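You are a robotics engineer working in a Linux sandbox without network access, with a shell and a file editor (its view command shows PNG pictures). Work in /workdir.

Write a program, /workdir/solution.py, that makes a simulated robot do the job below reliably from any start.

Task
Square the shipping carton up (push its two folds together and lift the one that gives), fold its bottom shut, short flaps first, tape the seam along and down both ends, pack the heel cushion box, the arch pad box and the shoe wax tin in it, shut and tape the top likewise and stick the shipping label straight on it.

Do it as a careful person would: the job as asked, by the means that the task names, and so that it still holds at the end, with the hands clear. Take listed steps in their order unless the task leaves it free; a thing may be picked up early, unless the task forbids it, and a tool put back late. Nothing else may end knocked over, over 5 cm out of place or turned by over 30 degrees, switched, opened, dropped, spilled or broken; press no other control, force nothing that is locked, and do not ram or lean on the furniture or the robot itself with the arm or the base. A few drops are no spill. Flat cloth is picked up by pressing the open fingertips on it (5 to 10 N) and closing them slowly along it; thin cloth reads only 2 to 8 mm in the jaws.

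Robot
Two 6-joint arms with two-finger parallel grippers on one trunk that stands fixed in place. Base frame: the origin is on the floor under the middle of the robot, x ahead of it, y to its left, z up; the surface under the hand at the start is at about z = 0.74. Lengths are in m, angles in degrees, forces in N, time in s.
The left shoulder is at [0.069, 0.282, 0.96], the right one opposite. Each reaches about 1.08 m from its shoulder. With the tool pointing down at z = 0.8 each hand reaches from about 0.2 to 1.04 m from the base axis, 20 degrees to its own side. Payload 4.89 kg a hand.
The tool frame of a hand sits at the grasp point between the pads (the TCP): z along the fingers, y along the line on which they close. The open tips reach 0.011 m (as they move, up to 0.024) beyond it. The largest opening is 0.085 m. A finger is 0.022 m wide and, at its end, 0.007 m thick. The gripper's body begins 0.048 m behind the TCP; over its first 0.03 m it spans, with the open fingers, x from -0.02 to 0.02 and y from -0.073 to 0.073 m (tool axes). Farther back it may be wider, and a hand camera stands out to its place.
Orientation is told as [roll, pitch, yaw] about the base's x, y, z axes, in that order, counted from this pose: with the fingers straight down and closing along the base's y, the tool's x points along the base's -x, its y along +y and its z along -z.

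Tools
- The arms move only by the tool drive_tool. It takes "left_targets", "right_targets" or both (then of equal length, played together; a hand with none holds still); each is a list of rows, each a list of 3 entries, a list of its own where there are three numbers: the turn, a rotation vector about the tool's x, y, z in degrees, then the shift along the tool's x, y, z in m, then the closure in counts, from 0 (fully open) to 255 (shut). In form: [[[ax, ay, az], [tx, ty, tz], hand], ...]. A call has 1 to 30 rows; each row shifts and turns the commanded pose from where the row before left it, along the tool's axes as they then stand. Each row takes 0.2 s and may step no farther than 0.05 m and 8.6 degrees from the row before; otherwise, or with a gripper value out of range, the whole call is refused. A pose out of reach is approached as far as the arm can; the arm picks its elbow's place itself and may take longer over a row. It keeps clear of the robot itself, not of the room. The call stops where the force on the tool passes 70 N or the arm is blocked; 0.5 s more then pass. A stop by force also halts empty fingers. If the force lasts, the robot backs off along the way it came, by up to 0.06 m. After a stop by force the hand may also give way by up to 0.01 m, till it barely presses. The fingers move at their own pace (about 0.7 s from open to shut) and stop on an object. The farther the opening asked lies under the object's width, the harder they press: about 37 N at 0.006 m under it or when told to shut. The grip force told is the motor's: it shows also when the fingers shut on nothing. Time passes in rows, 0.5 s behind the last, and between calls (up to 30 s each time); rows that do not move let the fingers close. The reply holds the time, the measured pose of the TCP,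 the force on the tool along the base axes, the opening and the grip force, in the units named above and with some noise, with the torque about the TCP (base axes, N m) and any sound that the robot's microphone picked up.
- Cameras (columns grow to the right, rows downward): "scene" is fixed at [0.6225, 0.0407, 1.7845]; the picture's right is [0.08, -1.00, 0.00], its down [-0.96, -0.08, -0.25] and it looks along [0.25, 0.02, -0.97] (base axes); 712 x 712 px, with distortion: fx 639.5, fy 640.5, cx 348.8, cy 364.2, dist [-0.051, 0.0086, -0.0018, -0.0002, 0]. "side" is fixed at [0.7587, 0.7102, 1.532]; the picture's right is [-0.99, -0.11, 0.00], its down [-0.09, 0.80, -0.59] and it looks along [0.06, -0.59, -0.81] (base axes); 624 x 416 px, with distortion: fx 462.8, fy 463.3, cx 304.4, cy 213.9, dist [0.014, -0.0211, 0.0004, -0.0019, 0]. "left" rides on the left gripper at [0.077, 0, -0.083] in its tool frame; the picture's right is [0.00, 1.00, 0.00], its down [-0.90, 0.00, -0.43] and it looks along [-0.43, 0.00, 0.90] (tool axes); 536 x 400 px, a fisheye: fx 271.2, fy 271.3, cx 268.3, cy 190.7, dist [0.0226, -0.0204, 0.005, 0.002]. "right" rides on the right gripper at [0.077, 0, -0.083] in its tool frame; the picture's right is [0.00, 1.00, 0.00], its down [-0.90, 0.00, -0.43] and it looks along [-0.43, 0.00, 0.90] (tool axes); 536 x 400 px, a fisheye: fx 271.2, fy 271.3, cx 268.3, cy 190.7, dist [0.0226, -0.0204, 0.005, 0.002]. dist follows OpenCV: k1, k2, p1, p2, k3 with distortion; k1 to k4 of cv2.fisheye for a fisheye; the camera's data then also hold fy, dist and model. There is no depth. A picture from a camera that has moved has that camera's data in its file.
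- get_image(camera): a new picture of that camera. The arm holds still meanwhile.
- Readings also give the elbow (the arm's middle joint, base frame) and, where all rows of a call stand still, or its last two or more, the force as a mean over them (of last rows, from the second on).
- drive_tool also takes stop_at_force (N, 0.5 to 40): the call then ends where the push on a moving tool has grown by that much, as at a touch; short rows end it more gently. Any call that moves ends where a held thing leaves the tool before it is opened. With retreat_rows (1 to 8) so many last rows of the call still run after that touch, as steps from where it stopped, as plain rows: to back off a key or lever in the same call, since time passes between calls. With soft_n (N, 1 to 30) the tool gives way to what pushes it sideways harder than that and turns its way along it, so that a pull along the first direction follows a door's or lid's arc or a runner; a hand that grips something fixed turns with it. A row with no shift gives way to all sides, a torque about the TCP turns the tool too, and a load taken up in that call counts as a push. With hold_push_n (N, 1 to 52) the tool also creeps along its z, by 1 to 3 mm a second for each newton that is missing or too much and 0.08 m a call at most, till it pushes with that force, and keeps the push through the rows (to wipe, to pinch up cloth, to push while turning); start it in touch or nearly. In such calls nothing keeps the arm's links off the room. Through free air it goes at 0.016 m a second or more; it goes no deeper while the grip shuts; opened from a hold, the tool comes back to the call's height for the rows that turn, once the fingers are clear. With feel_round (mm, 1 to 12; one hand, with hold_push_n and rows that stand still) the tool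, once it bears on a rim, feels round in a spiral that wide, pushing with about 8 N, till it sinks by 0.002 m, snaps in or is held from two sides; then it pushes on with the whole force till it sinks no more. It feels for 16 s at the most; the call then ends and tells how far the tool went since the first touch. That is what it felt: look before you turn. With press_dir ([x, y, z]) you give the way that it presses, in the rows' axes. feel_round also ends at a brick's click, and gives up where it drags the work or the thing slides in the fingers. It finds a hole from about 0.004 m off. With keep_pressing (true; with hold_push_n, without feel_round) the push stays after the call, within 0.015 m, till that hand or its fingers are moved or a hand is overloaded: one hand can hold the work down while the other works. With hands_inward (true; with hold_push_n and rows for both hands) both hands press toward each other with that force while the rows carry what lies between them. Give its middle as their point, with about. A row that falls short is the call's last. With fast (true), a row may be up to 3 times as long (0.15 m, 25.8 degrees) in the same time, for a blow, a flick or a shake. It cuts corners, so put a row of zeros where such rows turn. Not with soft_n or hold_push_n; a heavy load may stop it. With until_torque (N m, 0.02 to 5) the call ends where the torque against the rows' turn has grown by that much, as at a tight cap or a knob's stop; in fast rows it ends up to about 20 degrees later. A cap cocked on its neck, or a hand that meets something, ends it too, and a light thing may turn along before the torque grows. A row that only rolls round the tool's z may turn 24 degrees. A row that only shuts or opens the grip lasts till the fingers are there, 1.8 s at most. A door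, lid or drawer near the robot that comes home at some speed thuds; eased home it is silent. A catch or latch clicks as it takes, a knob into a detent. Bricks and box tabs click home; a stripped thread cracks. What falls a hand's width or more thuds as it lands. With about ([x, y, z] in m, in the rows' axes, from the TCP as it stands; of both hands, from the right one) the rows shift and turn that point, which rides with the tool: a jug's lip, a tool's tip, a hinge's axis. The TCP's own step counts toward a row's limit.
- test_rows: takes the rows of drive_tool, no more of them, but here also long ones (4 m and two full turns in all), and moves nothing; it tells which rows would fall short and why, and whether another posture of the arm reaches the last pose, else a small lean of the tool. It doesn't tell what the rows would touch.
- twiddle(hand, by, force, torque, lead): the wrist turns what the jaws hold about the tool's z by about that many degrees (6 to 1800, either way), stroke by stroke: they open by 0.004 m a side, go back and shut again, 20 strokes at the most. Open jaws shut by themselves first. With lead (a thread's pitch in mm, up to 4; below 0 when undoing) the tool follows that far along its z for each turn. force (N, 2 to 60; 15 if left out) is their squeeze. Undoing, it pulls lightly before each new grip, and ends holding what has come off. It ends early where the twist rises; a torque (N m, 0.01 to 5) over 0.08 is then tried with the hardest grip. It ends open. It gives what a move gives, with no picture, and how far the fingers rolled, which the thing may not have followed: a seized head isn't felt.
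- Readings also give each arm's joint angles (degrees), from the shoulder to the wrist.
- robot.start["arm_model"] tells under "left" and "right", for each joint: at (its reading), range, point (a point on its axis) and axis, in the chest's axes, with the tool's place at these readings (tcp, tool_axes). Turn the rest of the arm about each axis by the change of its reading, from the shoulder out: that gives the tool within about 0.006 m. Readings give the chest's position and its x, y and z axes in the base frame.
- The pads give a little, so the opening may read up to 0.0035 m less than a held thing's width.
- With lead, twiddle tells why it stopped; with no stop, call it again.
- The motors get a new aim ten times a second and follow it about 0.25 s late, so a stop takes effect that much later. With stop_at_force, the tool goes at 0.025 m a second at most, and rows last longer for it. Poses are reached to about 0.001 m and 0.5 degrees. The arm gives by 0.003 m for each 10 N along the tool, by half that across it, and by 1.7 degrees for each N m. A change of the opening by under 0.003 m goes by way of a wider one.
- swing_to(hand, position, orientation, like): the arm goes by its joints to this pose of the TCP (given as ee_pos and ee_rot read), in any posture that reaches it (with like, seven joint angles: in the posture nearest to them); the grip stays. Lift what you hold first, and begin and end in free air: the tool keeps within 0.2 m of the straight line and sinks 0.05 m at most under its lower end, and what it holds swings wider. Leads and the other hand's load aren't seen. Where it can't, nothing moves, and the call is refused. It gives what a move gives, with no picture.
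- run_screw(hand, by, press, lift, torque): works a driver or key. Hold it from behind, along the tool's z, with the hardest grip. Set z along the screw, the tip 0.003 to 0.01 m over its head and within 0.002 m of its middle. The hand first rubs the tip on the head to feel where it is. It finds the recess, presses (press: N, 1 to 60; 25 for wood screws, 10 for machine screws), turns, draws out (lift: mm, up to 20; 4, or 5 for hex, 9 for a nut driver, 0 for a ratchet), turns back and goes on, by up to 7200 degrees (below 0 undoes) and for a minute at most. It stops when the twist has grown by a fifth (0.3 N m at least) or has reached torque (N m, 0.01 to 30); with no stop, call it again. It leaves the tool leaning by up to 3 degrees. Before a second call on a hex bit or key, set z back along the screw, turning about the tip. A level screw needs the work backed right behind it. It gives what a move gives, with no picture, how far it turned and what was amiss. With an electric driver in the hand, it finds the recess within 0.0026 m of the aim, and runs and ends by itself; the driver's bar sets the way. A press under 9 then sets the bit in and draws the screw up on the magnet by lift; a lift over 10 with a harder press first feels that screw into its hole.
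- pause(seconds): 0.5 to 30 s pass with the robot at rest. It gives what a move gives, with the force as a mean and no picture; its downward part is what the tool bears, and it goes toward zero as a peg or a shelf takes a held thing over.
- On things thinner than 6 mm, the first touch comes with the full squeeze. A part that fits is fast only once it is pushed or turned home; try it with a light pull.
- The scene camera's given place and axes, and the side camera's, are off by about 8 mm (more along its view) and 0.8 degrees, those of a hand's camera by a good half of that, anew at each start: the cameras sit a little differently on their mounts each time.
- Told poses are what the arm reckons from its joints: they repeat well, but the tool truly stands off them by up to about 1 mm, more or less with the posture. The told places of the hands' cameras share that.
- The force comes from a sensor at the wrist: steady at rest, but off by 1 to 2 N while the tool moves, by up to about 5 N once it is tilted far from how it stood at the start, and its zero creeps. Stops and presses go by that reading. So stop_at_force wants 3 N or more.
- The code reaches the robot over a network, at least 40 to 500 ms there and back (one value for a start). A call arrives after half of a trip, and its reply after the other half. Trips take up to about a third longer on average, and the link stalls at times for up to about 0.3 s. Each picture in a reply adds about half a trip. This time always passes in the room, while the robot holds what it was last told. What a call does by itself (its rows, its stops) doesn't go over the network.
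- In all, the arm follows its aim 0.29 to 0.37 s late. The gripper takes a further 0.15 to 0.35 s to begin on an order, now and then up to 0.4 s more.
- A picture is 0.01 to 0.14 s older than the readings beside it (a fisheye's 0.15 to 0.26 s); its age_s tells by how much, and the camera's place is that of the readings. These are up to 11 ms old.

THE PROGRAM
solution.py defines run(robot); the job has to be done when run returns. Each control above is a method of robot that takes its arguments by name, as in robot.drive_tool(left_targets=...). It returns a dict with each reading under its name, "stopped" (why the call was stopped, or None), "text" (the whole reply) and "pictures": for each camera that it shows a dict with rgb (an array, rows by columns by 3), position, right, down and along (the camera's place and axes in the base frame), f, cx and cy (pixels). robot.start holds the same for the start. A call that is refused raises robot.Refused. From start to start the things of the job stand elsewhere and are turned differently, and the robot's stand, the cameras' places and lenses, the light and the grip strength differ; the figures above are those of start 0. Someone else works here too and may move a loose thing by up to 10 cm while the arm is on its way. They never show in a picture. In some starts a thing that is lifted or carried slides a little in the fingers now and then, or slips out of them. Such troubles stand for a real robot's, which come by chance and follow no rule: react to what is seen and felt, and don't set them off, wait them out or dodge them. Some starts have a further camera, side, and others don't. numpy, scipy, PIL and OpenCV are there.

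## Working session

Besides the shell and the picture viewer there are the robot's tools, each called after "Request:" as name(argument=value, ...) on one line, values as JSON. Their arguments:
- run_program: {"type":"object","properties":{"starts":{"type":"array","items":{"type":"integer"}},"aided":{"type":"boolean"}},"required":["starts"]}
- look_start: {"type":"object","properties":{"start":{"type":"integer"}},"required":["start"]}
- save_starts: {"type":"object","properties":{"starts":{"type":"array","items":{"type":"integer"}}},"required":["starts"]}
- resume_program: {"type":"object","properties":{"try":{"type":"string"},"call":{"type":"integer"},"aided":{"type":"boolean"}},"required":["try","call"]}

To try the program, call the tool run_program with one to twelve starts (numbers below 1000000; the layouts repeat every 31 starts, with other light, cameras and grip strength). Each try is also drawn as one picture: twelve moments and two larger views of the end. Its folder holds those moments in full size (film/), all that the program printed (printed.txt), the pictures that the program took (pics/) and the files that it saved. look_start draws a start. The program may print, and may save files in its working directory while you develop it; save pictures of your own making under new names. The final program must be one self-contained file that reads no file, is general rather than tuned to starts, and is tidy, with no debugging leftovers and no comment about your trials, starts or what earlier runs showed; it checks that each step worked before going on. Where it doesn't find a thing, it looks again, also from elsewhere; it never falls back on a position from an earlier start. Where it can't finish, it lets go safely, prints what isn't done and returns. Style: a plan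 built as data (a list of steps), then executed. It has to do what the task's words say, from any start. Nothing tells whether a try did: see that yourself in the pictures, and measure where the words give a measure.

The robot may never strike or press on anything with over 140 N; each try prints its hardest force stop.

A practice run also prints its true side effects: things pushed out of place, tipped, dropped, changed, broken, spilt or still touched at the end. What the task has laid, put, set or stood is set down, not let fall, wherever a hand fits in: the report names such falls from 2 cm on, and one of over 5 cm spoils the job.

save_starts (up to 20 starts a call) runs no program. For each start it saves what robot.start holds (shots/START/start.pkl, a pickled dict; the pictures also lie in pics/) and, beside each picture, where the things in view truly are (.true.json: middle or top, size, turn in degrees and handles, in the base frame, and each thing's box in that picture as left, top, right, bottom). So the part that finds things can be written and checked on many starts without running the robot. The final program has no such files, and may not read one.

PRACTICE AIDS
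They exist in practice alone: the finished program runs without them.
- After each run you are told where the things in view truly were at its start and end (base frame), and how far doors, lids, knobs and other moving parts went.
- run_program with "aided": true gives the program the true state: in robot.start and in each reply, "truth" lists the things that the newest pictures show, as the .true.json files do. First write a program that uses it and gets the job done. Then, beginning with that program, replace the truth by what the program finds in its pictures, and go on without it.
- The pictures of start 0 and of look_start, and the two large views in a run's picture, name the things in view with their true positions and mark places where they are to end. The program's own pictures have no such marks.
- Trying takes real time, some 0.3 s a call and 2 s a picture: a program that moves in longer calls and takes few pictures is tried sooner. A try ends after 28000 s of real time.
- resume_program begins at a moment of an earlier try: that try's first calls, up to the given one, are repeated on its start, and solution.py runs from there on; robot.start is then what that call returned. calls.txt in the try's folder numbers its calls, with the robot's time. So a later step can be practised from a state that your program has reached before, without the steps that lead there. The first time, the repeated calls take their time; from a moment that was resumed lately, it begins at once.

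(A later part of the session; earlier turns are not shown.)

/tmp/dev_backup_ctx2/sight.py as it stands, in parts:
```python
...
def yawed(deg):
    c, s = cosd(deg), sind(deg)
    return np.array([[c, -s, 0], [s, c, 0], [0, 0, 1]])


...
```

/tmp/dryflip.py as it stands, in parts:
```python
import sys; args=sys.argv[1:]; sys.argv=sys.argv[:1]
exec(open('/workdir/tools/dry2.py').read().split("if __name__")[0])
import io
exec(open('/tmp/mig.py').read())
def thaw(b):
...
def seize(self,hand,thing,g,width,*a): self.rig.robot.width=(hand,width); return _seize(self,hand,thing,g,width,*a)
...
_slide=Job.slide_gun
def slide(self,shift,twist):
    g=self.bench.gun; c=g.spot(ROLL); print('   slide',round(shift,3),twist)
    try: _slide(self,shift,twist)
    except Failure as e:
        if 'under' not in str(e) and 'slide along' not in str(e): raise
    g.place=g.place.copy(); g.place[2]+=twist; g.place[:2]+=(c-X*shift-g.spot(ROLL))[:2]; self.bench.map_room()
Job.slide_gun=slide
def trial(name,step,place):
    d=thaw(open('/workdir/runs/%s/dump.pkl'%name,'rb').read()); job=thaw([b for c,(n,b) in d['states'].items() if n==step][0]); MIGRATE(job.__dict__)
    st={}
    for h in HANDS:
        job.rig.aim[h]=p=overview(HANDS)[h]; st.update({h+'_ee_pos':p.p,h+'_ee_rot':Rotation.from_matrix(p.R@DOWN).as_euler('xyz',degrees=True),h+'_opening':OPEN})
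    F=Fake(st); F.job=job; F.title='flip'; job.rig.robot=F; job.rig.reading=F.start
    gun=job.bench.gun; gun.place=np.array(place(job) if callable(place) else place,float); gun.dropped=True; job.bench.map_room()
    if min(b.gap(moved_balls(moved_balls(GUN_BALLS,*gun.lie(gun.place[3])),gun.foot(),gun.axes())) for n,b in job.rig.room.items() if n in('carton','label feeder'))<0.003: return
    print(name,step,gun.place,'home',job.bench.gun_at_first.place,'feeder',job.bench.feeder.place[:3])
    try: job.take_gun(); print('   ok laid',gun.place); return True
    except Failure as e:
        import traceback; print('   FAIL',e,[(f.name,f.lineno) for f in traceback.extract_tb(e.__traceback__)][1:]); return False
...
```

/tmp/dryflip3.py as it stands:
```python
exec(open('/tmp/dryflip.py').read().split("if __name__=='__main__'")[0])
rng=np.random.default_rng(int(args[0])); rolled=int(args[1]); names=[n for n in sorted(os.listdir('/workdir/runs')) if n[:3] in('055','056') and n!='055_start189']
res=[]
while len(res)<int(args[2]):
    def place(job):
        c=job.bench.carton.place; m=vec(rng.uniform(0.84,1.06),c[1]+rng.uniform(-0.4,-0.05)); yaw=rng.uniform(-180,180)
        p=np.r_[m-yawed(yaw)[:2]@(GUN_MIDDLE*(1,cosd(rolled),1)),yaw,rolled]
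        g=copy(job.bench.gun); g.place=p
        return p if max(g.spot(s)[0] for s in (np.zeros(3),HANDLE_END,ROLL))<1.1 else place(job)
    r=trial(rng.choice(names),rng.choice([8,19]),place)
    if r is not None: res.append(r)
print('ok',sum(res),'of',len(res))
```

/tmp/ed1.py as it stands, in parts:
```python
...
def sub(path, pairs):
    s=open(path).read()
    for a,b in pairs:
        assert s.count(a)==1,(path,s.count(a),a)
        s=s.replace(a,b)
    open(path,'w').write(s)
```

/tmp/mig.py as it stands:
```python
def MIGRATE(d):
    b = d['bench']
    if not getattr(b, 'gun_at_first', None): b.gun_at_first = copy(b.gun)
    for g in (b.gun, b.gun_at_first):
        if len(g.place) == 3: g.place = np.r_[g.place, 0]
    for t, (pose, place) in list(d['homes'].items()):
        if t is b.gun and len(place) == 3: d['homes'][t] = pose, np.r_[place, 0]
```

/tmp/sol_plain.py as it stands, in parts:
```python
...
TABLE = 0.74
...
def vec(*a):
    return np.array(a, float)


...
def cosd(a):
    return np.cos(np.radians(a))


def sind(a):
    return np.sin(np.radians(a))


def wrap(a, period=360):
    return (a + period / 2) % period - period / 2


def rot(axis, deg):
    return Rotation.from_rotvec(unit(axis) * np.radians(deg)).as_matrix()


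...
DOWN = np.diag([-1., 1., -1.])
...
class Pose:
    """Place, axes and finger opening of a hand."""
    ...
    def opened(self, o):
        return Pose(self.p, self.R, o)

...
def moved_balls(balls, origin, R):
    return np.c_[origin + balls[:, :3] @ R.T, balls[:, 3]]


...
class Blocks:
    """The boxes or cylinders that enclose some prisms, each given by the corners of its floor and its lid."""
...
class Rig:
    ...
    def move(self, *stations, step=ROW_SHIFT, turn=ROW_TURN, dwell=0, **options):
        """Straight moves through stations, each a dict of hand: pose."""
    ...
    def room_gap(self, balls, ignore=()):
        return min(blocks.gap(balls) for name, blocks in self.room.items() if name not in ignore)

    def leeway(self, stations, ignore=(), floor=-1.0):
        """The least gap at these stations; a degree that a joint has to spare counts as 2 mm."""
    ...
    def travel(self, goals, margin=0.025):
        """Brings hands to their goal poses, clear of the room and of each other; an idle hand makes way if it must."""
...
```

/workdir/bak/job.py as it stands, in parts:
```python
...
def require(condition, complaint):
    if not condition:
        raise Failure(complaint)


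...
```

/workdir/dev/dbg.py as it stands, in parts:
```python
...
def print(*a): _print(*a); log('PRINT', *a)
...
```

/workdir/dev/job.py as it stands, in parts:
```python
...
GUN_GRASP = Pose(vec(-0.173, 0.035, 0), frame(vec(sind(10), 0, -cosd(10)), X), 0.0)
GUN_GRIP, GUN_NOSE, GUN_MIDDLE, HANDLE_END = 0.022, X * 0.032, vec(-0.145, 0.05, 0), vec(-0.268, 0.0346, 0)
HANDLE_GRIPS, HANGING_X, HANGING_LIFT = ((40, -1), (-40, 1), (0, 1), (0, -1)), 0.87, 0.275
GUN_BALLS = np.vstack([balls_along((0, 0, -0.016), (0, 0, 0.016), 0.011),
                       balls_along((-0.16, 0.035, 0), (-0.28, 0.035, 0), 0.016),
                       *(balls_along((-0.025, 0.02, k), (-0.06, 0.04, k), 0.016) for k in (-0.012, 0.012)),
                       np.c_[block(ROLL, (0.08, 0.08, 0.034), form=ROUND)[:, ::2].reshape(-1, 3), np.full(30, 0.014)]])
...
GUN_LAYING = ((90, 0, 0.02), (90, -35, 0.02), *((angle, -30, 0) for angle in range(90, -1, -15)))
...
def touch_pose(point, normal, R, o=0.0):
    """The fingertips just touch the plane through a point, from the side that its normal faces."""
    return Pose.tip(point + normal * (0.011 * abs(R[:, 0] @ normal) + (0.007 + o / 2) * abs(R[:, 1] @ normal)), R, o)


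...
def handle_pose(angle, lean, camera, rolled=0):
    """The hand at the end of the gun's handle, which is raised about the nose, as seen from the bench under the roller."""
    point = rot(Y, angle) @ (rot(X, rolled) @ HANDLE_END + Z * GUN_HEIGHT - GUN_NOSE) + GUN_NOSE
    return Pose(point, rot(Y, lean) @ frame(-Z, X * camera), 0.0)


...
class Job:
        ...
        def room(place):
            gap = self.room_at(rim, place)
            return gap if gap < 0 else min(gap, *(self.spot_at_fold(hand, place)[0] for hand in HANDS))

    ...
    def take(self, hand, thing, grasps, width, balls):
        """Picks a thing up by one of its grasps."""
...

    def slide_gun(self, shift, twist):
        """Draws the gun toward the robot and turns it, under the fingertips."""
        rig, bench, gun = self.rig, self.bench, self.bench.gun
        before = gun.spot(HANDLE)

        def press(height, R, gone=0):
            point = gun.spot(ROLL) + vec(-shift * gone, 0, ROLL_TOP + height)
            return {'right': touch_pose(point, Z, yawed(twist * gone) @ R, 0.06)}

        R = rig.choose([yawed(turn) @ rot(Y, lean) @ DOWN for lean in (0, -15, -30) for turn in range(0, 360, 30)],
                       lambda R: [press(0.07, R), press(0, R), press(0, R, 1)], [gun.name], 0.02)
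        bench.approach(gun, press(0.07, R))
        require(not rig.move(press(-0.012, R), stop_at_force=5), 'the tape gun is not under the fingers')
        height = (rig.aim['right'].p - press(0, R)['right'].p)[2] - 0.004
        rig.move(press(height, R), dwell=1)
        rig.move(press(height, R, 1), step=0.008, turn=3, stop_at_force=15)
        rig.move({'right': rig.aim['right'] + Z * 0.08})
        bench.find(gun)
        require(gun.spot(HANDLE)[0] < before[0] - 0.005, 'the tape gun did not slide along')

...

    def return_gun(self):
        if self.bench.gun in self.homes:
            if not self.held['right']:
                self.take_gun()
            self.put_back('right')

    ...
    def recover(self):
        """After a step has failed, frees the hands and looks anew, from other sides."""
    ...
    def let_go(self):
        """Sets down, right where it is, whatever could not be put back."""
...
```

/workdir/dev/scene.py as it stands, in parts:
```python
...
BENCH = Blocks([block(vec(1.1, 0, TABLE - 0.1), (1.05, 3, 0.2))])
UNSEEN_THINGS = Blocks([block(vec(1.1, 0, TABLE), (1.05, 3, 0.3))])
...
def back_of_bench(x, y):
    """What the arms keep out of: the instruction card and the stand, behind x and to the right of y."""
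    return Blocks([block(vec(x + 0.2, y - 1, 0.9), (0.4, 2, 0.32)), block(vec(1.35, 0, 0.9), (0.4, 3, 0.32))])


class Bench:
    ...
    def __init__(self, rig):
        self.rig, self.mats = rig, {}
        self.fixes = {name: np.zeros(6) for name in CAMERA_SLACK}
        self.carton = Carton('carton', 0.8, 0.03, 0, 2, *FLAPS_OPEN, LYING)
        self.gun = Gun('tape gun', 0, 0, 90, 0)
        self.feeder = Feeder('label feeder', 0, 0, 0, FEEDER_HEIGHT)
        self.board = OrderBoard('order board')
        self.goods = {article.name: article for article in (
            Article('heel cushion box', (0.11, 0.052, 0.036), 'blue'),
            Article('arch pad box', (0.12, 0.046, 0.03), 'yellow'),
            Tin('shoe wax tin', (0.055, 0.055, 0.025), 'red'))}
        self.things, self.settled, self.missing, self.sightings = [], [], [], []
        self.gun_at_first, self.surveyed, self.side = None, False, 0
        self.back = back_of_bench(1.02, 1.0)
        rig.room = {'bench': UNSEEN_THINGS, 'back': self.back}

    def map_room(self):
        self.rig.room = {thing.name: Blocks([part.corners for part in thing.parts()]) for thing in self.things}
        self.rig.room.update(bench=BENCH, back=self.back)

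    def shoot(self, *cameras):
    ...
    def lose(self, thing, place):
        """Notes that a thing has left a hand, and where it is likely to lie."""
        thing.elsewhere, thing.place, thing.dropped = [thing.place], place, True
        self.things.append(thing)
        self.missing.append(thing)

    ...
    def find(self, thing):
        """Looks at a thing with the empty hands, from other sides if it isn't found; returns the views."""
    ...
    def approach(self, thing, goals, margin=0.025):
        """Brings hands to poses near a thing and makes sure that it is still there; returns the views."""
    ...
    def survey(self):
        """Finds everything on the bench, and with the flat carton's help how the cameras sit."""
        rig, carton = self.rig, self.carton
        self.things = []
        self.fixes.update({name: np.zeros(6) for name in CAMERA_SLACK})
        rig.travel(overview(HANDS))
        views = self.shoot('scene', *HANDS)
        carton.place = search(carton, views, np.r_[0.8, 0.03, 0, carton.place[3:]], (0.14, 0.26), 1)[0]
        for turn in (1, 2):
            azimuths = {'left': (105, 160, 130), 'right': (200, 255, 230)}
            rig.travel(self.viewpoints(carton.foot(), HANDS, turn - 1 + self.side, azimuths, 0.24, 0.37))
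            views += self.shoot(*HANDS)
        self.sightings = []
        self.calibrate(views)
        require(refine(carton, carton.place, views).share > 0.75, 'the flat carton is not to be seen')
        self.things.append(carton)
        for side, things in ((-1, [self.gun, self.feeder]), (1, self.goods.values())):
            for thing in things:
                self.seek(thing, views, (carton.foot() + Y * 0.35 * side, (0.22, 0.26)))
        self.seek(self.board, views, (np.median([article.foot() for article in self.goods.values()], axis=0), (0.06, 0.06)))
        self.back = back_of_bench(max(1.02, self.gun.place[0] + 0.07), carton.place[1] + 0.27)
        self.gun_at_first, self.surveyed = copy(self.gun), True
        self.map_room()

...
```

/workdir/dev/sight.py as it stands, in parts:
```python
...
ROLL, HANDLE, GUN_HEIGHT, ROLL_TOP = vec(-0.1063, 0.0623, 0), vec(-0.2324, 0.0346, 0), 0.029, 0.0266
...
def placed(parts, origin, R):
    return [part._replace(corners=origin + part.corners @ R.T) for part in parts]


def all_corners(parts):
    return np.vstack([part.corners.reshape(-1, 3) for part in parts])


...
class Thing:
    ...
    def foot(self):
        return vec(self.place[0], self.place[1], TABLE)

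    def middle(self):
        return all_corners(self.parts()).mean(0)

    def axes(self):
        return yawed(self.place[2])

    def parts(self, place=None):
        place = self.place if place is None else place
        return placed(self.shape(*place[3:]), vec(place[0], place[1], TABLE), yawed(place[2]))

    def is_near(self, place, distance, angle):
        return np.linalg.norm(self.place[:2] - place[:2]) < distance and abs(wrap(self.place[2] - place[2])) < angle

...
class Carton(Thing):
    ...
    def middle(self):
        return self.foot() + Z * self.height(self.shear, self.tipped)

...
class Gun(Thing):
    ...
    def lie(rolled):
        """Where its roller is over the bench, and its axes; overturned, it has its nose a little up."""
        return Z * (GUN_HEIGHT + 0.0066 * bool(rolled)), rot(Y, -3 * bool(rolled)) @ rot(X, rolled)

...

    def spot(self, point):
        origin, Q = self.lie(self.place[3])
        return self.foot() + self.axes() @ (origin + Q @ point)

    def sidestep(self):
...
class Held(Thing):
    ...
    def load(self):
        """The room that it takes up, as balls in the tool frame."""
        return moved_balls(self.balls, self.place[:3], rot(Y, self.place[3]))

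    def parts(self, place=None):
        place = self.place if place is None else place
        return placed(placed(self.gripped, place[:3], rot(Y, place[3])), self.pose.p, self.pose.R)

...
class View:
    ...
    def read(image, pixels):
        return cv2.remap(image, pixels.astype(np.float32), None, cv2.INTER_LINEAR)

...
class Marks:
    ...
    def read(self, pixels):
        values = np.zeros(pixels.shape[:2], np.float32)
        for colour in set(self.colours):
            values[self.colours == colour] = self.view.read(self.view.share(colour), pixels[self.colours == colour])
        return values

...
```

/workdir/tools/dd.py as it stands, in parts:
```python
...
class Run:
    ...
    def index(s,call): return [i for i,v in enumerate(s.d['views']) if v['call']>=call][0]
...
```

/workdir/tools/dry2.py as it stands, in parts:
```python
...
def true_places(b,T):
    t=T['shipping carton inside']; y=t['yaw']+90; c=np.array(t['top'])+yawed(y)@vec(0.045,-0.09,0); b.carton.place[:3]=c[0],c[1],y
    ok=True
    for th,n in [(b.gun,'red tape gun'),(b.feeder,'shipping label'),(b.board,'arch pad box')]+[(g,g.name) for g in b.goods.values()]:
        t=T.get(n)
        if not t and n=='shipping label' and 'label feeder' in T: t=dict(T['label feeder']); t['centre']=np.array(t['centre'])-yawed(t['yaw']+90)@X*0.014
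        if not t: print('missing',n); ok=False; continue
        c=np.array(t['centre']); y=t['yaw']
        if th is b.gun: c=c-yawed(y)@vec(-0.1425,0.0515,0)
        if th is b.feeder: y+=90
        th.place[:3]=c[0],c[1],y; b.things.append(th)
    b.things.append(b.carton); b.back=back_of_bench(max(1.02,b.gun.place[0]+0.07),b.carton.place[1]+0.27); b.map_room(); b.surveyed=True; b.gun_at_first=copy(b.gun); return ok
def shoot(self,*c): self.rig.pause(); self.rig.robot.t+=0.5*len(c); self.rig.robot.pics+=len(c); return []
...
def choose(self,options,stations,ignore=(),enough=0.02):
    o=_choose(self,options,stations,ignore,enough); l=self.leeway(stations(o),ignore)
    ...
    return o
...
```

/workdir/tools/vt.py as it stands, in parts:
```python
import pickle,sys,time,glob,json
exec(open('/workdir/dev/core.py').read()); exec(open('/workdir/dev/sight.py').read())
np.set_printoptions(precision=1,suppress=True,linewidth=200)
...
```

```bash
cd /workdir; cat > /tmp/e.py <<'EOF'
exec(open('/tmp/ed1.py').read().split('\nsub(')[0])
sub('/workdir/dev/sight.py',[
('''    def spot(self, point):
        origin, Q = self.lie(self.place[3])
        return self.foot() + self.axes() @ (origin + Q @ point)
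''','''    def spot(self, point, place=None):
        x, y, yaw, rolled = self.place if place is None else place
        origin, Q = self.lie(rolled)
        return vec(x, y, TABLE) + (origin + point @ Q.T) @ yawed(yaw).T

    def place_with(self, point, spot, yaw, rolled):
        """The place at which a point of it lies over a spot."""
        return np.r_[(spot - self.spot(point, (0, 0, yaw, rolled)))[:2], yaw, rolled]
'''),
])
sub('/workdir/dev/scene.py',[
('''        self.back = back_of_bench(1.02, 1.0)
        rig.room = {'bench': UNSEEN_THINGS, 'back': self.back}
''','''        self.back = 1.02, 1.0
        rig.room = {'bench': UNSEEN_THINGS, 'back': back_of_bench(*self.back)}
'''),
('''        self.rig.room = {thing.name: Blocks([part.corners for part in thing.parts()]) for thing in self.things}
        self.rig.room.update(bench=BENCH, back=self.back)
''','''        """Tells the arms what stands around them; the bench is free at least as far back as the gun lies."""
        depth = all_corners(self.gun.parts())[:, 0].max() if self.gun in self.things else 0
        self.rig.room = {thing.name: Blocks([part.corners for part in thing.parts()]) for thing in self.things}
        self.rig.room.update(bench=BENCH, back=back_of_bench(max(self.back[0], depth), self.back[1]))
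'''),
('''        self.back = back_of_bench(max(1.02, self.gun.place[0] + 0.07), carton.place[1] + 0.27)
        self.gun_at_first, self.surveyed = copy(self.gun), True
''','''        self.back = max(1.02, self.gun.place[0] + 0.07), carton.place[1] + 0.27
        self.gun_at_first, self.surveyed = self.gun.place.copy(), True
'''),
])
s=open('/workdir/dev/job.py').read()
a=s.index("    def slide_gun(self, shift, twist):"); b=s.index("    def return_gun(self):")
s=s[:a]+'''    def room_for_gun(self, place):
        gun = self.bench.gun
        return self.rig.room_gap(np.c_[gun.spot(GUN_BALLS[:, :3], place), GUN_BALLS[:, 3]], [gun.name, 'bench'])

    def slide_gun(self, goal):
        """Slides and turns the gun a stretch toward a goal, under the fingertips."""
        rig, bench, gun, start = self.rig, self.bench, self.bench.gun, self.bench.gun.place

        def astray(place):
            return sum(np.linalg.norm(gun.spot(point, place) - gun.spot(point, goal)) for point in (ROLL, HANDLE))

        def press(height, R, place=None):
            twist = 0 if place is None else place[2] - start[2]
            return {'right': touch_pose(gun.spot(ROLL, place) + Z * (ROLL_TOP + height), Z, yawed(twist) @ R, 0.06)}

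        shift, twist = np.clip(gun.spot(ROLL, goal) - gun.spot(ROLL), -0.05, 0.05), np.clip(wrap(goal[2] - start[2]), -45, 45)
        places = [gun.place_with(ROLL, gun.spot(ROLL) + shift * (x, y, 0), start[2] + twist * share, start[3])
                  for x, y, share in product((1, 0), (1, 0), (1, 0.5, 0))]
        places = [place for place in sorted(places, key=astray) if astray(place) < astray(start) - 0.01
                  and self.room_for_gun(place) > min(0.004, self.room_for_gun(start) - 0.002)]
        slants = [yawed(turn) @ rot(Y, lean) @ DOWN for lean in (0, -15, -30) for turn in range(0, 360, 30)]
        R, place = rig.choose(((R, place) for place in places for R in slants),
                              lambda way: [press(0.07, way[0]), press(0, way[0]), press(0, *way)], [gun.name], 0.01)
        bench.approach(gun, press(0.07, R))
        require(not rig.move(press(-0.012, R), stop_at_force=5), 'the tape gun is not under the fingers')
        height = (rig.aim['right'].p - press(0, R)['right'].p)[2] - 0.004
        rig.move(press(height, R), dwell=1)
        rig.move(press(height, R, place), step=0.008, turn=3, stop_at_force=15)
        rig.move({'right': rig.aim['right'] + Z * 0.08})
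        bench.find(gun)
        require(astray(gun.place) < astray(start) - 0.004, 'the tape gun did not slide along')

    def draw_gun_out(self, ways, ignore):
        """Slides the gun toward its first place until the hand has room for one of its ways to it."""
        gun, first = self.bench.gun, self.bench.gun_at_first
        goal = gun.place_with(GUN_MIDDLE, gun.spot(GUN_MIDDLE, first), first[2], gun.place[3])
        while not gun.is_near(goal, 0.02, 10) and max(self.rig.leeway(way, ignore) for way in ways()) < 0.003:
            self.slide_gun(goal)

    def turn_gun_over(self):
        """Lifts the gun by the end of its handle, so that it swings down between the pads, and lays it the other way."""
        rig, bench, gun, first = self.rig, self.bench, self.bench.gun, self.bench.gun_at_first
        ignore = [gun.name, 'bench', 'back']

        def lifting(grip):
            low = handle_pose(0, *grip, 180).placed(gun.foot(), gun.axes())
            back = max(low.p[0] - HANGING_X, 0)
            way = [low + vec(back * (cosd(angle) - 1), 0, HANGING_LIFT * sind(angle)) for angle in range(0, 91, 15)]
            return [{'right': pose} for pose in (*way, Pose(way[-1].p, gun.axes() @ handle_pose(0, 0, grip[1]).R, 0.0))]

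        def laying(place):
            return [{'right': handle_pose(angle, lean, -grip[1]).placed(vec(*place[:2], TABLE + up), yawed(place[2]))}
                    for angle, lean, up in GUN_LAYING]

        self.draw_gun_out(lambda: map(lifting, HANDLE_GRIPS), ignore)
        grip = rig.choose(sorted(HANDLE_GRIPS, key=lambda grip: lifting(grip)[0]['right'].back(0.1).p[0]), lifting, ignore, 0.006)
        places = [gun.place_with(GUN_MIDDLE, gun.spot(GUN_MIDDLE, first) + (x, y, 0), first[2] + turn, 0)
                  for y in (0.05, 0, 0.1) for x in np.linspace(0, -0.12, 7) for turn in (0, 180, 30, 150)]
        place = rig.choose([place for place in places if self.room_for_gun(place) > 0.012], laying, ignore, 0.01)
        self.seize('right', gun, [handle_pose(0, *grip, 180)], GUN_GRIP, ignore)
        rig.load['right'] = moved_balls(GUN_BALLS - np.r_[HANDLE_END, -0.01], 0, handle_pose(90, 0, -grip[1]).R.T @ rot(Y, 90))
        try:
            rig.move(*lifting(grip), step=0.02, turn=5)
            rig.travel(laying(place)[0])
            rig.move(*laying(place), step=0.02, turn=5, stop_at_force=30)
        finally:
            bench.lose(gun, place)
            self.let_go()
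        self.recover()
        require(not gun.overturned, 'the tape gun did not turn over')

    def take_gun(self):
        gun, grasp = self.bench.gun, GUN_GRASP.opened(0.037) + Z * GUN_HEIGHT
        if gun.overturned:
            self.turn_gun_over()
        self.draw_gun_out(lambda: [[{'right': grasp.back(d).placed(gun.foot(), gun.axes())} for d in (0, 0.08)]], [gun.name, 'bench'])
        self.take('right', gun, [grasp.opened(0.0)], GUN_GRIP, GUN_BALLS + (0, 0, GUN_HEIGHT, 0))

'''+s[b:]
open('/workdir/dev/job.py','w').write(s)

open('/tmp/mig.py','w').write('''def MIGRATE(d):
    b = d['bench']
    if getattr(b, 'gun_at_first', None) is None: b.gun_at_first = copy(b.gun)
    if isinstance(b.gun_at_first, Gun): b.gun_at_first = np.r_[b.gun_at_first.place[:3], 0]
    if len(b.gun.place) == 3: b.gun.place = np.r_[b.gun.place, 0]
    if isinstance(b.back, Blocks): b.back = (b.back.middle[0][0][0] - 0.2, b.back.middle[0][0][1] + 1)
    for t, (pose, place) in list(d['homes'].items()):
        if t is b.gun and len(place) == 3: d['homes'][t] = pose, np.r_[place, 0]
''')
t=open('/tmp/dryflip.py').read()
a=t.index("def slide(self"); b=t.index("Job.slide_gun=slide")
t=t[:a]+'''def slide(self,goal):
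    import traceback
    try: _slide(self,goal)
    except Failure as e:
        if 'under' not in str(e) and 'slide along' not in str(e): raise
        tb=e.__traceback__.tb_next; place=tb.tb_frame.f_locals['place']
    print('   slide to',place.round(3)); self.bench.gun.place=place; self.bench.map_room()
'''+t[b:]
t=t.replace("job.bench.gun_at_first.place","job.bench.gun_at_first")
open('/tmp/dryflip.py','w').write(t)
t=open('/workdir/tools/dry2.py').read()
t=t.replace("b.back=back_of_bench(max(1.02,b.gun.place[0]+0.07),b.carton.place[1]+0.27)","b.back=(max(1.02,b.gun.place[0]+0.07),b.carton.place[1]+0.27)").replace("copy(b.gun)","b.gun.place.copy()")
open('/workdir/tools/dry2.py','w').write(t)
EOF
python3 /tmp/e.py; grep -n "gun_at_first" tools/dry2.py | cut -c100-260; tools/mk.sh; python3 /tmp/dryflip.py 2>&1 | grep -v '!!' | cut -c1-200; (timeout 280 python3 /tmp/dryflip3.py 1 0 40 > /tmp/f1.txt 2>&1 & timeout 280 python3 /tmp/dryflip3.py 2 180 40 > /tmp/f2.txt 2>&1; wait); for f in /tmp/f1.txt /tmp/f2.txt; do tail -n1 $f; grep -h FAIL $f | cut -c1-170 | sort | uniq -c; done
```

```text
map_room(); b.surveyed=True; b.gun_at_first=b.gun.place.copy(); return ok
built 2073 lines
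056_start229 19 [  0.856  -0.494 198.2   180.   ] home [ 0.969 -0.272 90.835  0.   ] feeder [ 0.727 -0.385  0.994]
   ok laid [  0.833  -0.514 270.835   0.   ]
052_start183 8 [  0.848  -0.14  140.    180.   ] home [ 0.982 -0.158 96.353  0.   ] feeder [  0.677  -0.138 -10.322]
   slide to [  0.883  -0.112  96.353 180.   ]
   ok laid [  0.855  -0.407 276.353   0.   ]
ok 35 of 40
      1    FAIL a pose is out of reach for the right hand [('take_gun', 1762), ('take', 75), ('take', 1625), ('seize', 10), ('seize', 1609), ('approach', 1166), ('travel', 373), 
      4    FAIL there is no room for the arms [('take_gun', 1761), ('draw_gun_out', 1723), ('slide', 15), ('slide_gun', 1707), ('choose', 82), ('choose', 367), ('require', 26)]
ok 28 of 40
      7    FAIL there is no room for the arms [('take_gun', 1760), ('turn_gun_over', 1740), ('draw_gun_out', 1723), ('slide', 15), ('slide_gun', 1707), ('choose', 82), ('choose',
      4    FAIL there is no room for the arms [('take_gun', 1760), ('turn_gun_over', 1744), ('choose', 82), ('choose', 367), ('require', 26)]
      1    FAIL there is no room for the arms [('take_gun', 1760), ('turn_gun_over', 1745), ('seize', 10), ('seize', 1606), ('choose', 82), ('choose', 367), ('require', 26)]
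```

```bash
cd /workdir; for f in /tmp/f1.txt /tmp/f2.txt; do grep -v '!!' $f | grep -B4 FAIL | grep -v "ok laid\|^--" | cut -c1-150; echo; done | head -90
```

```text
056_start241 8 [ 1.081 -0.124 62.446  0.   ] home [ 0.947 -0.081 89.114  0.   ] feeder [ 0.715 -0.129 34.555]
055_start236 19 [   0.811   -0.235 -103.797    0.   ] home [ 0.938 -0.204 87.859  0.   ] feeder [ 0.69  -0.277 27.292]
   slide to [   0.784   -0.245 -126.297    0.   ]
   FAIL there is no room for the arms [('take_gun', 1761), ('draw_gun_out', 1723), ('slide', 15), ('slide_gun', 1707), ('choose', 82), ('choose', 367)
056_start247 19 [   0.737   -0.271 -120.777    0.   ] home [ 0.967 -0.304 77.724  0.   ] feeder [ 0.672 -0.384  5.407]
   slide to [   0.726   -0.228 -165.777    0.   ]
   slide to [   0.726   -0.278 -165.777    0.   ]
   slide to [   0.785   -0.254 -210.777    0.   ]
   FAIL a pose is out of reach for the right hand [('take_gun', 1762), ('take', 75), ('take', 1625), ('seize', 10), ('seize', 1609), ('approach', 1166
055_start194 8 [   0.802   -0.222 -115.714    0.   ] home [ 0.949 -0.192 84.845  0.   ] feeder [ 0.696 -0.338 25.33 ]
   slide to [   0.757   -0.228 -138.214    0.   ]
   FAIL there is no room for the arms [('take_gun', 1761), ('draw_gun_out', 1723), ('slide', 15), ('slide_gun', 1707), ('choose', 82), ('choose', 367)
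055_start191 8 [  1.058  -0.211 -15.866   0.   ] home [ 0.939 -0.162 90.34   0.   ] feeder [ 0.709 -0.24  -0.095]
055_start200 19 [  1.083  -0.24  -48.597   0.   ] home [ 0.987 -0.16  90.312  0.   ] feeder [ 0.759 -0.24   0.108]
   FAIL there is no room for the arms [('take_gun', 1761), ('draw_gun_out', 1723), ('slide', 15), ('slide_gun', 1707), ('choose', 82), ('choose', 367)
   slide to [ 0.967 -0.304 77.724  0.   ]
056_start189 8 [   0.767   -0.235 -135.194    0.   ] home [ 0.938 -0.31  90.255  0.   ] feeder [ 0.709 -0.389 -0.062]
   slide to [   0.757   -0.285 -135.194    0.   ]
   FAIL there is no room for the arms [('take_gun', 1761), ('draw_gun_out', 1723), ('slide', 15), ('slide_gun', 1707), ('choose', 82), ('choose', 367)

056_start244 8 [   0.811   -0.255 -146.91   180.   ] home [ 1.001 -0.253 88.957  0.   ] feeder [ 0.724 -0.322 13.116]
   slide to [   0.75    -0.234 -191.91   180.   ]
   FAIL there is no room for the arms [('take_gun', 1760), ('turn_gun_over', 1744), ('choose', 82), ('choose', 367), ('require', 26)]
055_start236 8 [   0.759   -0.423 -166.103  180.   ] home [ 0.938 -0.204 87.859  0.   ] feeder [ 0.69  -0.277 27.292]
   slide to [  0.719  -0.397 215.359   0.   ]
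055_start236 8 [  0.99   -0.028  95.718 180.   ] home [ 0.938 -0.204 87.859  0.   ] feeder [ 0.69  -0.277 27.292]
   FAIL there is no room for the arms [('take_gun', 1760), ('turn_gun_over', 1740), ('draw_gun_out', 1723), ('slide', 15), ('slide_gun', 1707), ('choo
056_start241 8 [   0.868   -0.331 -114.766  180.   ] home [ 0.947 -0.081 89.114  0.   ] feeder [ 0.715 -0.129 34.555]
   FAIL there is no room for the arms [('take_gun', 1760), ('turn_gun_over', 1740), ('draw_gun_out', 1723), ('slide', 15), ('slide_gun', 1707), ('choo
055_start209 8 [  1.01   -0.029  43.298 180.   ] home [ 0.956 -0.132 88.161  0.   ] feeder [ 0.722 -0.26   2.818]
   FAIL there is no room for the arms [('take_gun', 1760), ('turn_gun_over', 1744), ('choose', 82), ('choose', 367), ('require', 26)]
   slide to [   0.9     -0.428 -135.971  180.   ]
056_start189 8 [   0.847   -0.213 -164.164  180.   ] home [ 0.938 -0.31  90.255  0.   ] feeder [ 0.709 -0.389 -0.062]
   slide to [   0.809   -0.177 -209.164  180.   ]
   FAIL there is no room for the arms [('take_gun', 1760), ('turn_gun_over', 1745), ('seize', 10), ('seize', 1606), ('choose', 82), ('choose', 367), (
055_start209 19 [   0.959   -0.25  -110.666  180.   ] home [ 0.956 -0.132 88.161  0.   ] feeder [ 0.722 -0.26   2.818]
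   slide to [   0.936   -0.3   -110.666  180.   ]
   slide to [   0.936   -0.35  -110.666  180.   ]
   slide to [   0.936   -0.359 -110.666  180.   ]
   FAIL there is no room for the arms [('take_gun', 1760), ('turn_gun_over', 1740), ('draw_gun_out', 1723), ('slide', 15), ('slide_gun', 1707), ('choo
055_start203 19 [  1.037  -0.403 -39.382 180.   ] home [ 0.962 -0.247 91.797  0.   ] feeder [ 0.726 -0.355  2.548]
055_start209 19 [  1.012   0.05   85.839 180.   ] home [ 0.956 -0.132 88.161  0.   ] feeder [ 0.722 -0.26   2.818]
   FAIL there is no room for the arms [('take_gun', 1760), ('turn_gun_over', 1740), ('draw_gun_out', 1723), ('slide', 15), ('slide_gun', 1707), ('choo
   slide to [  0.719  -0.397 215.359   0.   ]
055_start197 19 [  0.839  -0.155 148.948 180.   ] home [ 1.007 -0.269 92.267  0.   ] feeder [ 0.783 -0.286  2.338]
   slide to [  0.876  -0.118 103.948 180.   ]
   FAIL there is no room for the arms [('take_gun', 1760), ('turn_gun_over', 1744), ('choose', 82), ('choose', 367), ('require', 26)]
055_start200 19 [   1.033   -0.467 -109.525  180.   ] home [ 0.987 -0.16  90.312  0.   ] feeder [ 0.759 -0.24   0.108]
   slide to [   0.983   -0.417 -109.525  180.   ]
   FAIL there is no room for the arms [('take_gun', 1760), ('turn_gun_over', 1740), ('draw_gun_out', 1723), ('slide', 15), ('slide_gun', 1707), ('choo
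055_start197 8 [  0.938  -0.254 -94.528 180.   ] home [ 1.007 -0.269 92.267  0.   ] feeder [ 0.783 -0.286  2.338]
   slide to [   0.941   -0.316 -117.028  180.   ]
   slide to [   0.941   -0.366 -117.028  180.   ]
   slide to [   0.941   -0.416 -117.028  180.   ]
   FAIL there is no room for the arms [('take_gun', 1760), ('turn_gun_over', 1744), ('choose', 82), ('choose', 367), ('require', 26)]
   slide to [  1.085  -0.255 -33.073 180.   ]
   slide to [  0.719  -0.397 215.359   0.   ]
056_start241 19 [  1.098  -0.043 -91.595 180.   ] home [ 0.947 -0.081 89.114  0.   ] feeder [ 0.715 -0.129 34.555]
   FAIL there is no room for the arms [('take_gun', 1760), ('turn_gun_over', 1740), ('draw_gun_out', 1723), ('slide', 15), ('slide_gun', 1707), ('choo
056_start253 19 [   0.939   -0.274 -101.795  180.   ] home [ 0.939 -0.161 90.345  0.   ] feeder [ 0.709 -0.24  -0.12 ]
   slide to [   0.939   -0.324 -101.795  180.   ]
   slide to [   0.939   -0.374 -101.795  180.   ]
   slide to [   0.941   -0.385 -101.795  180.   ]
   FAIL there is no room for the arms [('take_gun', 1760), ('turn_gun_over', 1740), ('draw_gun_out', 1723), ('slide', 15), ('slide_gun', 1707), ('choo
```

```bash
cd /workdir; cat > /tmp/e.py <<'EOF'
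exec(open('/tmp/ed1.py').read().split('\nsub(')[0])
sub('/workdir/dev/job.py',[
('''        goal = gun.place_with(GUN_MIDDLE, gun.spot(GUN_MIDDLE, first), first[2], gun.place[3])
''','''        yaw = gun.place[2] + wrap(first[2] - gun.place[2], 180)
        goal = gun.place_with(GUN_MIDDLE, gun.spot(GUN_MIDDLE, first), yaw, gun.place[3])
'''),
('''        gun, grasp = self.bench.gun, GUN_GRASP.opened(0.037) + Z * GUN_HEIGHT
        if gun.overturned:
            self.turn_gun_over()
        self.draw_gun_out(lambda: [[{'right': grasp.back(d).placed(gun.foot(), gun.axes())} for d in (0, 0.08)]], [gun.name, 'bench'])
        self.take('right', gun, [grasp.opened(0.0)], GUN_GRIP, GUN_BALLS + (0, 0, GUN_HEIGHT, 0))
''','''        gun, grasp = self.bench.gun, GUN_GRASP + Z * GUN_HEIGHT

        def reach(roll):
            pose = Pose(grasp.p, grasp.R @ rot(X, roll), GUN_GRIP + 0.015).placed(gun.foot(), gun.axes())
            return [{'right': pose.back(distance)} for distance in (0, 0.08)]

        if gun.overturned:
            self.turn_gun_over()
        self.draw_gun_out(lambda: map(reach, (0, -5, 5)), [gun.name, 'bench'])
        self.take('right', gun, [grasp], GUN_GRIP, GUN_BALLS + (0, 0, GUN_HEIGHT, 0))
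'''),
])
EOF
python3 /tmp/e.py; tools/mk.sh; python3 /tmp/dryflip.py 2>&1 | grep -v '!!' | cut -c1-200; (timeout 200 python3 /tmp/dryflip3.py 1 0 40 > /tmp/f1.txt 2>&1 & timeout 200 python3 /tmp/dryflip3.py 2 180 40 > /tmp/f2.txt 2>&1; wait); for f in /tmp/f1.txt /tmp/f2.txt; do tail -n1 $f; grep -h FAIL $f | cut -c1-170 | sort | uniq -c; done; cat > /tmp/q.py <<'EOF'
exec(open('/tmp/dryflip.py').read().split("if __name__=='__main__'")[0])
trial('061_start257',8,(1.054,-0.124,101.7,0))
EOF
python3 /tmp/q.py | cut -c1-150; python3 tools/res.py runs/061_start257 146 10 || python3 tools/res.py 061_start257 146 10; tools/mk.sh dev/dbg.py /tmp/resume.py /tmp/mig.py; tail -c 300 /tmp/resume.py
```

```text
built 2079 lines
056_start229 19 [  0.856  -0.494 198.2   180.   ] home [ 0.969 -0.272 90.835  0.   ] feeder [ 0.727 -0.385  0.994]
   ok laid [  0.833  -0.514 270.835   0.   ]
052_start183 8 [  0.848  -0.14  140.    180.   ] home [ 0.982 -0.158 96.353  0.   ] feeder [  0.677  -0.138 -10.322]
   slide to [  0.883  -0.112  96.353 180.   ]
   ok laid [  0.855  -0.407 276.353   0.   ]
ok 39 of 40
      1    FAIL there is no room for the arms [('take_gun', 1767), ('draw_gun_out', 1724), ('slide', 15), ('slide_gun', 1707), ('choose', 82), ('choose', 367), ('require', 26)]
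ok 31 of 40
      3    FAIL there is no room for the arms [('take_gun', 1766), ('turn_gun_over', 1741), ('draw_gun_out', 1724), ('slide', 15), ('slide_gun', 1707), ('choose', 82), ('choose',
      2    FAIL there is no room for the arms [('take_gun', 1766), ('turn_gun_over', 1742), ('choose', 82), ('choose', 367), ('require', 26)]
      4    FAIL there is no room for the arms [('take_gun', 1766), ('turn_gun_over', 1745), ('choose', 82), ('choose', 367), ('require', 26)]
061_start257 8 [  1.054  -0.124 101.7     0.   ] home [ 0.944 -0.301 87.142  0.   ] feeder [  0.705  -0.372 -19.622]
   !! flip | slide_gun 1710  {'r-tape gun': -0.0094}
   slide to [ 1.032 -0.188 87.142  0.   ]
   !! flip | slide_gun 1710  {'r-tape gun': -0.01}
   slide to [ 0.982 -0.238 87.142  0.   ]
   !! flip | seize 1609 travel {'r-tape gun': 0.0006}
   !! flip | seize 1611  {'r-tape gun': 0.0001}
   !! flip | seize 1613  {'r-tape gun': -0.0107}
   ok laid [ 0.982 -0.238 87.142  0.   ]
built 2248 lines
step 8
built 2256 lines
RXlle7X7BiPybN3S5fM4Kepj8vzLlX4JBowtd1BkFjEK+L0NP8TUJAgqDzqQpv67KldHoyhdoMdjBii+pUXxRwr/77qc1q84GaGVLQICrvYsV+1nb75r7x+9+SuW/rb4ZnALy176P3FNXDx7+NFn098hNYI7lkVt0Tj2IGPWWnpicgjkmZs3XsLwFtnL11vSbeIv4hok+AyIFW9fXf/ndT6fM3mbuWDRCFmq7KU3+uKHLaqc64P6zq4PZ5jxMd32lRllM25RGCbl8X0vhJqHl/wEix8hA'
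LAST_STEP=10
Traceback (most recent call last):
  File "/workdir/tools/res.py", line 5, in <module>
    d=U(open('/workdir/runs/%s/dump.pkl'%sys.argv[1],'rb')).load(); n=int(sys.argv[2]); number,blob=d['states'][n]
        ~~~~^^^^^^^^^^^^^^^^^^^^^^^^^^^^^^^^^^^^^^^^^^^^^^
FileNotFoundError: [Errno 2] No such file or directory: '/workdir/runs/runs/061_start257/dump.pkl'
```

Request:
resume_program(try="061_start257", call=146)

```text
start 257: the program ran to its end; ended at 481 s after 108 calls; force stops 0; side effects: none; picture: runs/062_start257/film.png
truly, at the start (base frame, m): shipping carton middle [0.754, -0.005, 0.742], turned -96.0 degrees; heel cushion box middle [0.743, 0.345, 0.767], turned -134.0 degrees; shipping carton inside top [0.71, 0.0, 0.833], turned -96.0 degrees; arch pad box middle [0.8, 0.289, 0.764], turned -134.0 degrees; shoe wax tin middle [0.857, 0.234, 0.761], turned -134.0 degrees; shipping label middle [0.704, -0.373, 0.815], turned -110.0 degrees; shipping carton back bottom flap middle [0.639, -0.173, 0.752], turned to 0.0 degrees (shut 90.0, open 0.0); shipping carton right bottom flap middle [0.641, -0.194, 0.745], turned to -0.0 degrees (shut 90.0, open 0.0); shipping carton back wall middle [0.735, -0.184, 0.752], turned to 178.0 degrees (shut 90.0, open 0.0); shipping carton front bottom flap middle [0.658, 0.006, 0.742], turned to 0.0 degrees (shut 90.0, open 0.0); shipping carton left bottom flap middle [0.664, 0.025, 0.749], turned to 0.0 degrees (shut 90.0, open 0.0); order board middle [0.799, 0.29, 0.744], turned -134.0 degrees; shipping carton left wall middle [0.756, 0.015, 0.749], turned to 2.0 degrees (shut 90.0, open 0.0); label feeder middle [0.717, -0.378, 0.777], turned -110.0 degrees; shipping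 carton back top flap middle [0.831, -0.194, 0.752], turned to 0.0 degrees (shut 90.0, open 0.0); shipping carton right top flap middle [0.825, -0.213, 0.745], turned to -0.0 degrees (shut 90.0, open 0.0)
truly, at the end (base frame, m): shipping carton middle [0.674, -0.128, 0.881], turned -38.0 degrees; heel cushion box middle [0.743, 0.345, 0.767], turned -134.0 degrees; shipping carton inside top [0.73, -0.056, 0.926], turned -38.0 degrees; arch pad box middle [0.8, 0.289, 0.764], turned -134.0 degrees; shoe wax tin middle [0.857, 0.234, 0.761], turned -134.0 degrees; shipping label middle [0.704, -0.373, 0.815], turned -110.0 degrees; shipping carton left bottom flap middle [0.679, -0.017, 0.928], turned to 89.9 degrees (shut 90.0, open 0.0); shipping carton right bottom flap middle [0.784, -0.097, 0.928], turned to 89.9 degrees (shut 90.0, open 0.0); shipping carton front bottom flap middle [0.702, -0.092, 0.932], turned to 90.1 degrees (shut 90.0, open 0.0); shipping carton left wall middle [0.644, 0.012, 0.881], turned to 88.8 degrees (shut 90.0, open 0.0); shipping carton back bottom flap middle [0.762, -0.022, 0.932], turned to 90.2 degrees (shut 90.0, open 0.0); shipping carton right wall middle [0.82, -0.126, 0.881], turned to 88.8 degrees (shut 90.0, open 0.0); shipping carton back wall middle [0.79, 0.014, 0.881], turned to 91.2 degrees (shut 90.0, open 0.0); shipping carton left top flap middle [0.644, 0.012, 0.789], turned to 0.0 degrees (shut 90.0, open 0.0); shipping carton right top flap middle [0.82, -0.126, 0.789], turned to -0.6 degrees (shut 90.0, open 0.0); shipping carton front top flap middle [0.674, -0.128, 0.785], turned to 0.9 degrees (shut 90.0, open 0.0)
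truly, parts that move: shipping carton back bottom flap turns from 90 (shut) to 0 (open) degrees: 0 at the start, 0 to 90.3 on the way, 90.2 at the end; shipping carton right bottom flap turns from 90 (shut) to 0 (open) degrees: -0 at the start, -0 to 120.2 on the way, 89.9 at the end; shipping carton back wall turns from 90 (shut) to 0 (open) degrees: 178 at the start, 48.4 to 178 on the way, 91.2 at the end; shipping carton front bottom flap turns from 90 (shut) to 0 (open) degrees: 0 at the start, 0 to 90.3 on the way, 90.1 at the end; shipping carton left bottom flap turns from 90 (shut) to 0 (open) degrees: 0 at the start, 0 to 117.9 on the way, 89.9 at the end; shipping carton left wall turns from 90 (shut) to 0 (open) degrees: 2 at the start, 2 to 131.6 on the way, 88.8 at the end; shipping carton back top flap turns from 90 (shut) to 0 (open) degrees: 0 at the start, 0 to 2.3 on the way, 2.3 at the end; shipping carton right top flap turns from 90 (shut) to 0 (open) degrees: -0 at the start, -0.7 to -0 on the way, -0.6 at the end
Trouble while trying to tape the bottom: there is no room for the arms.
The carton is packed, taped and labelled.
```

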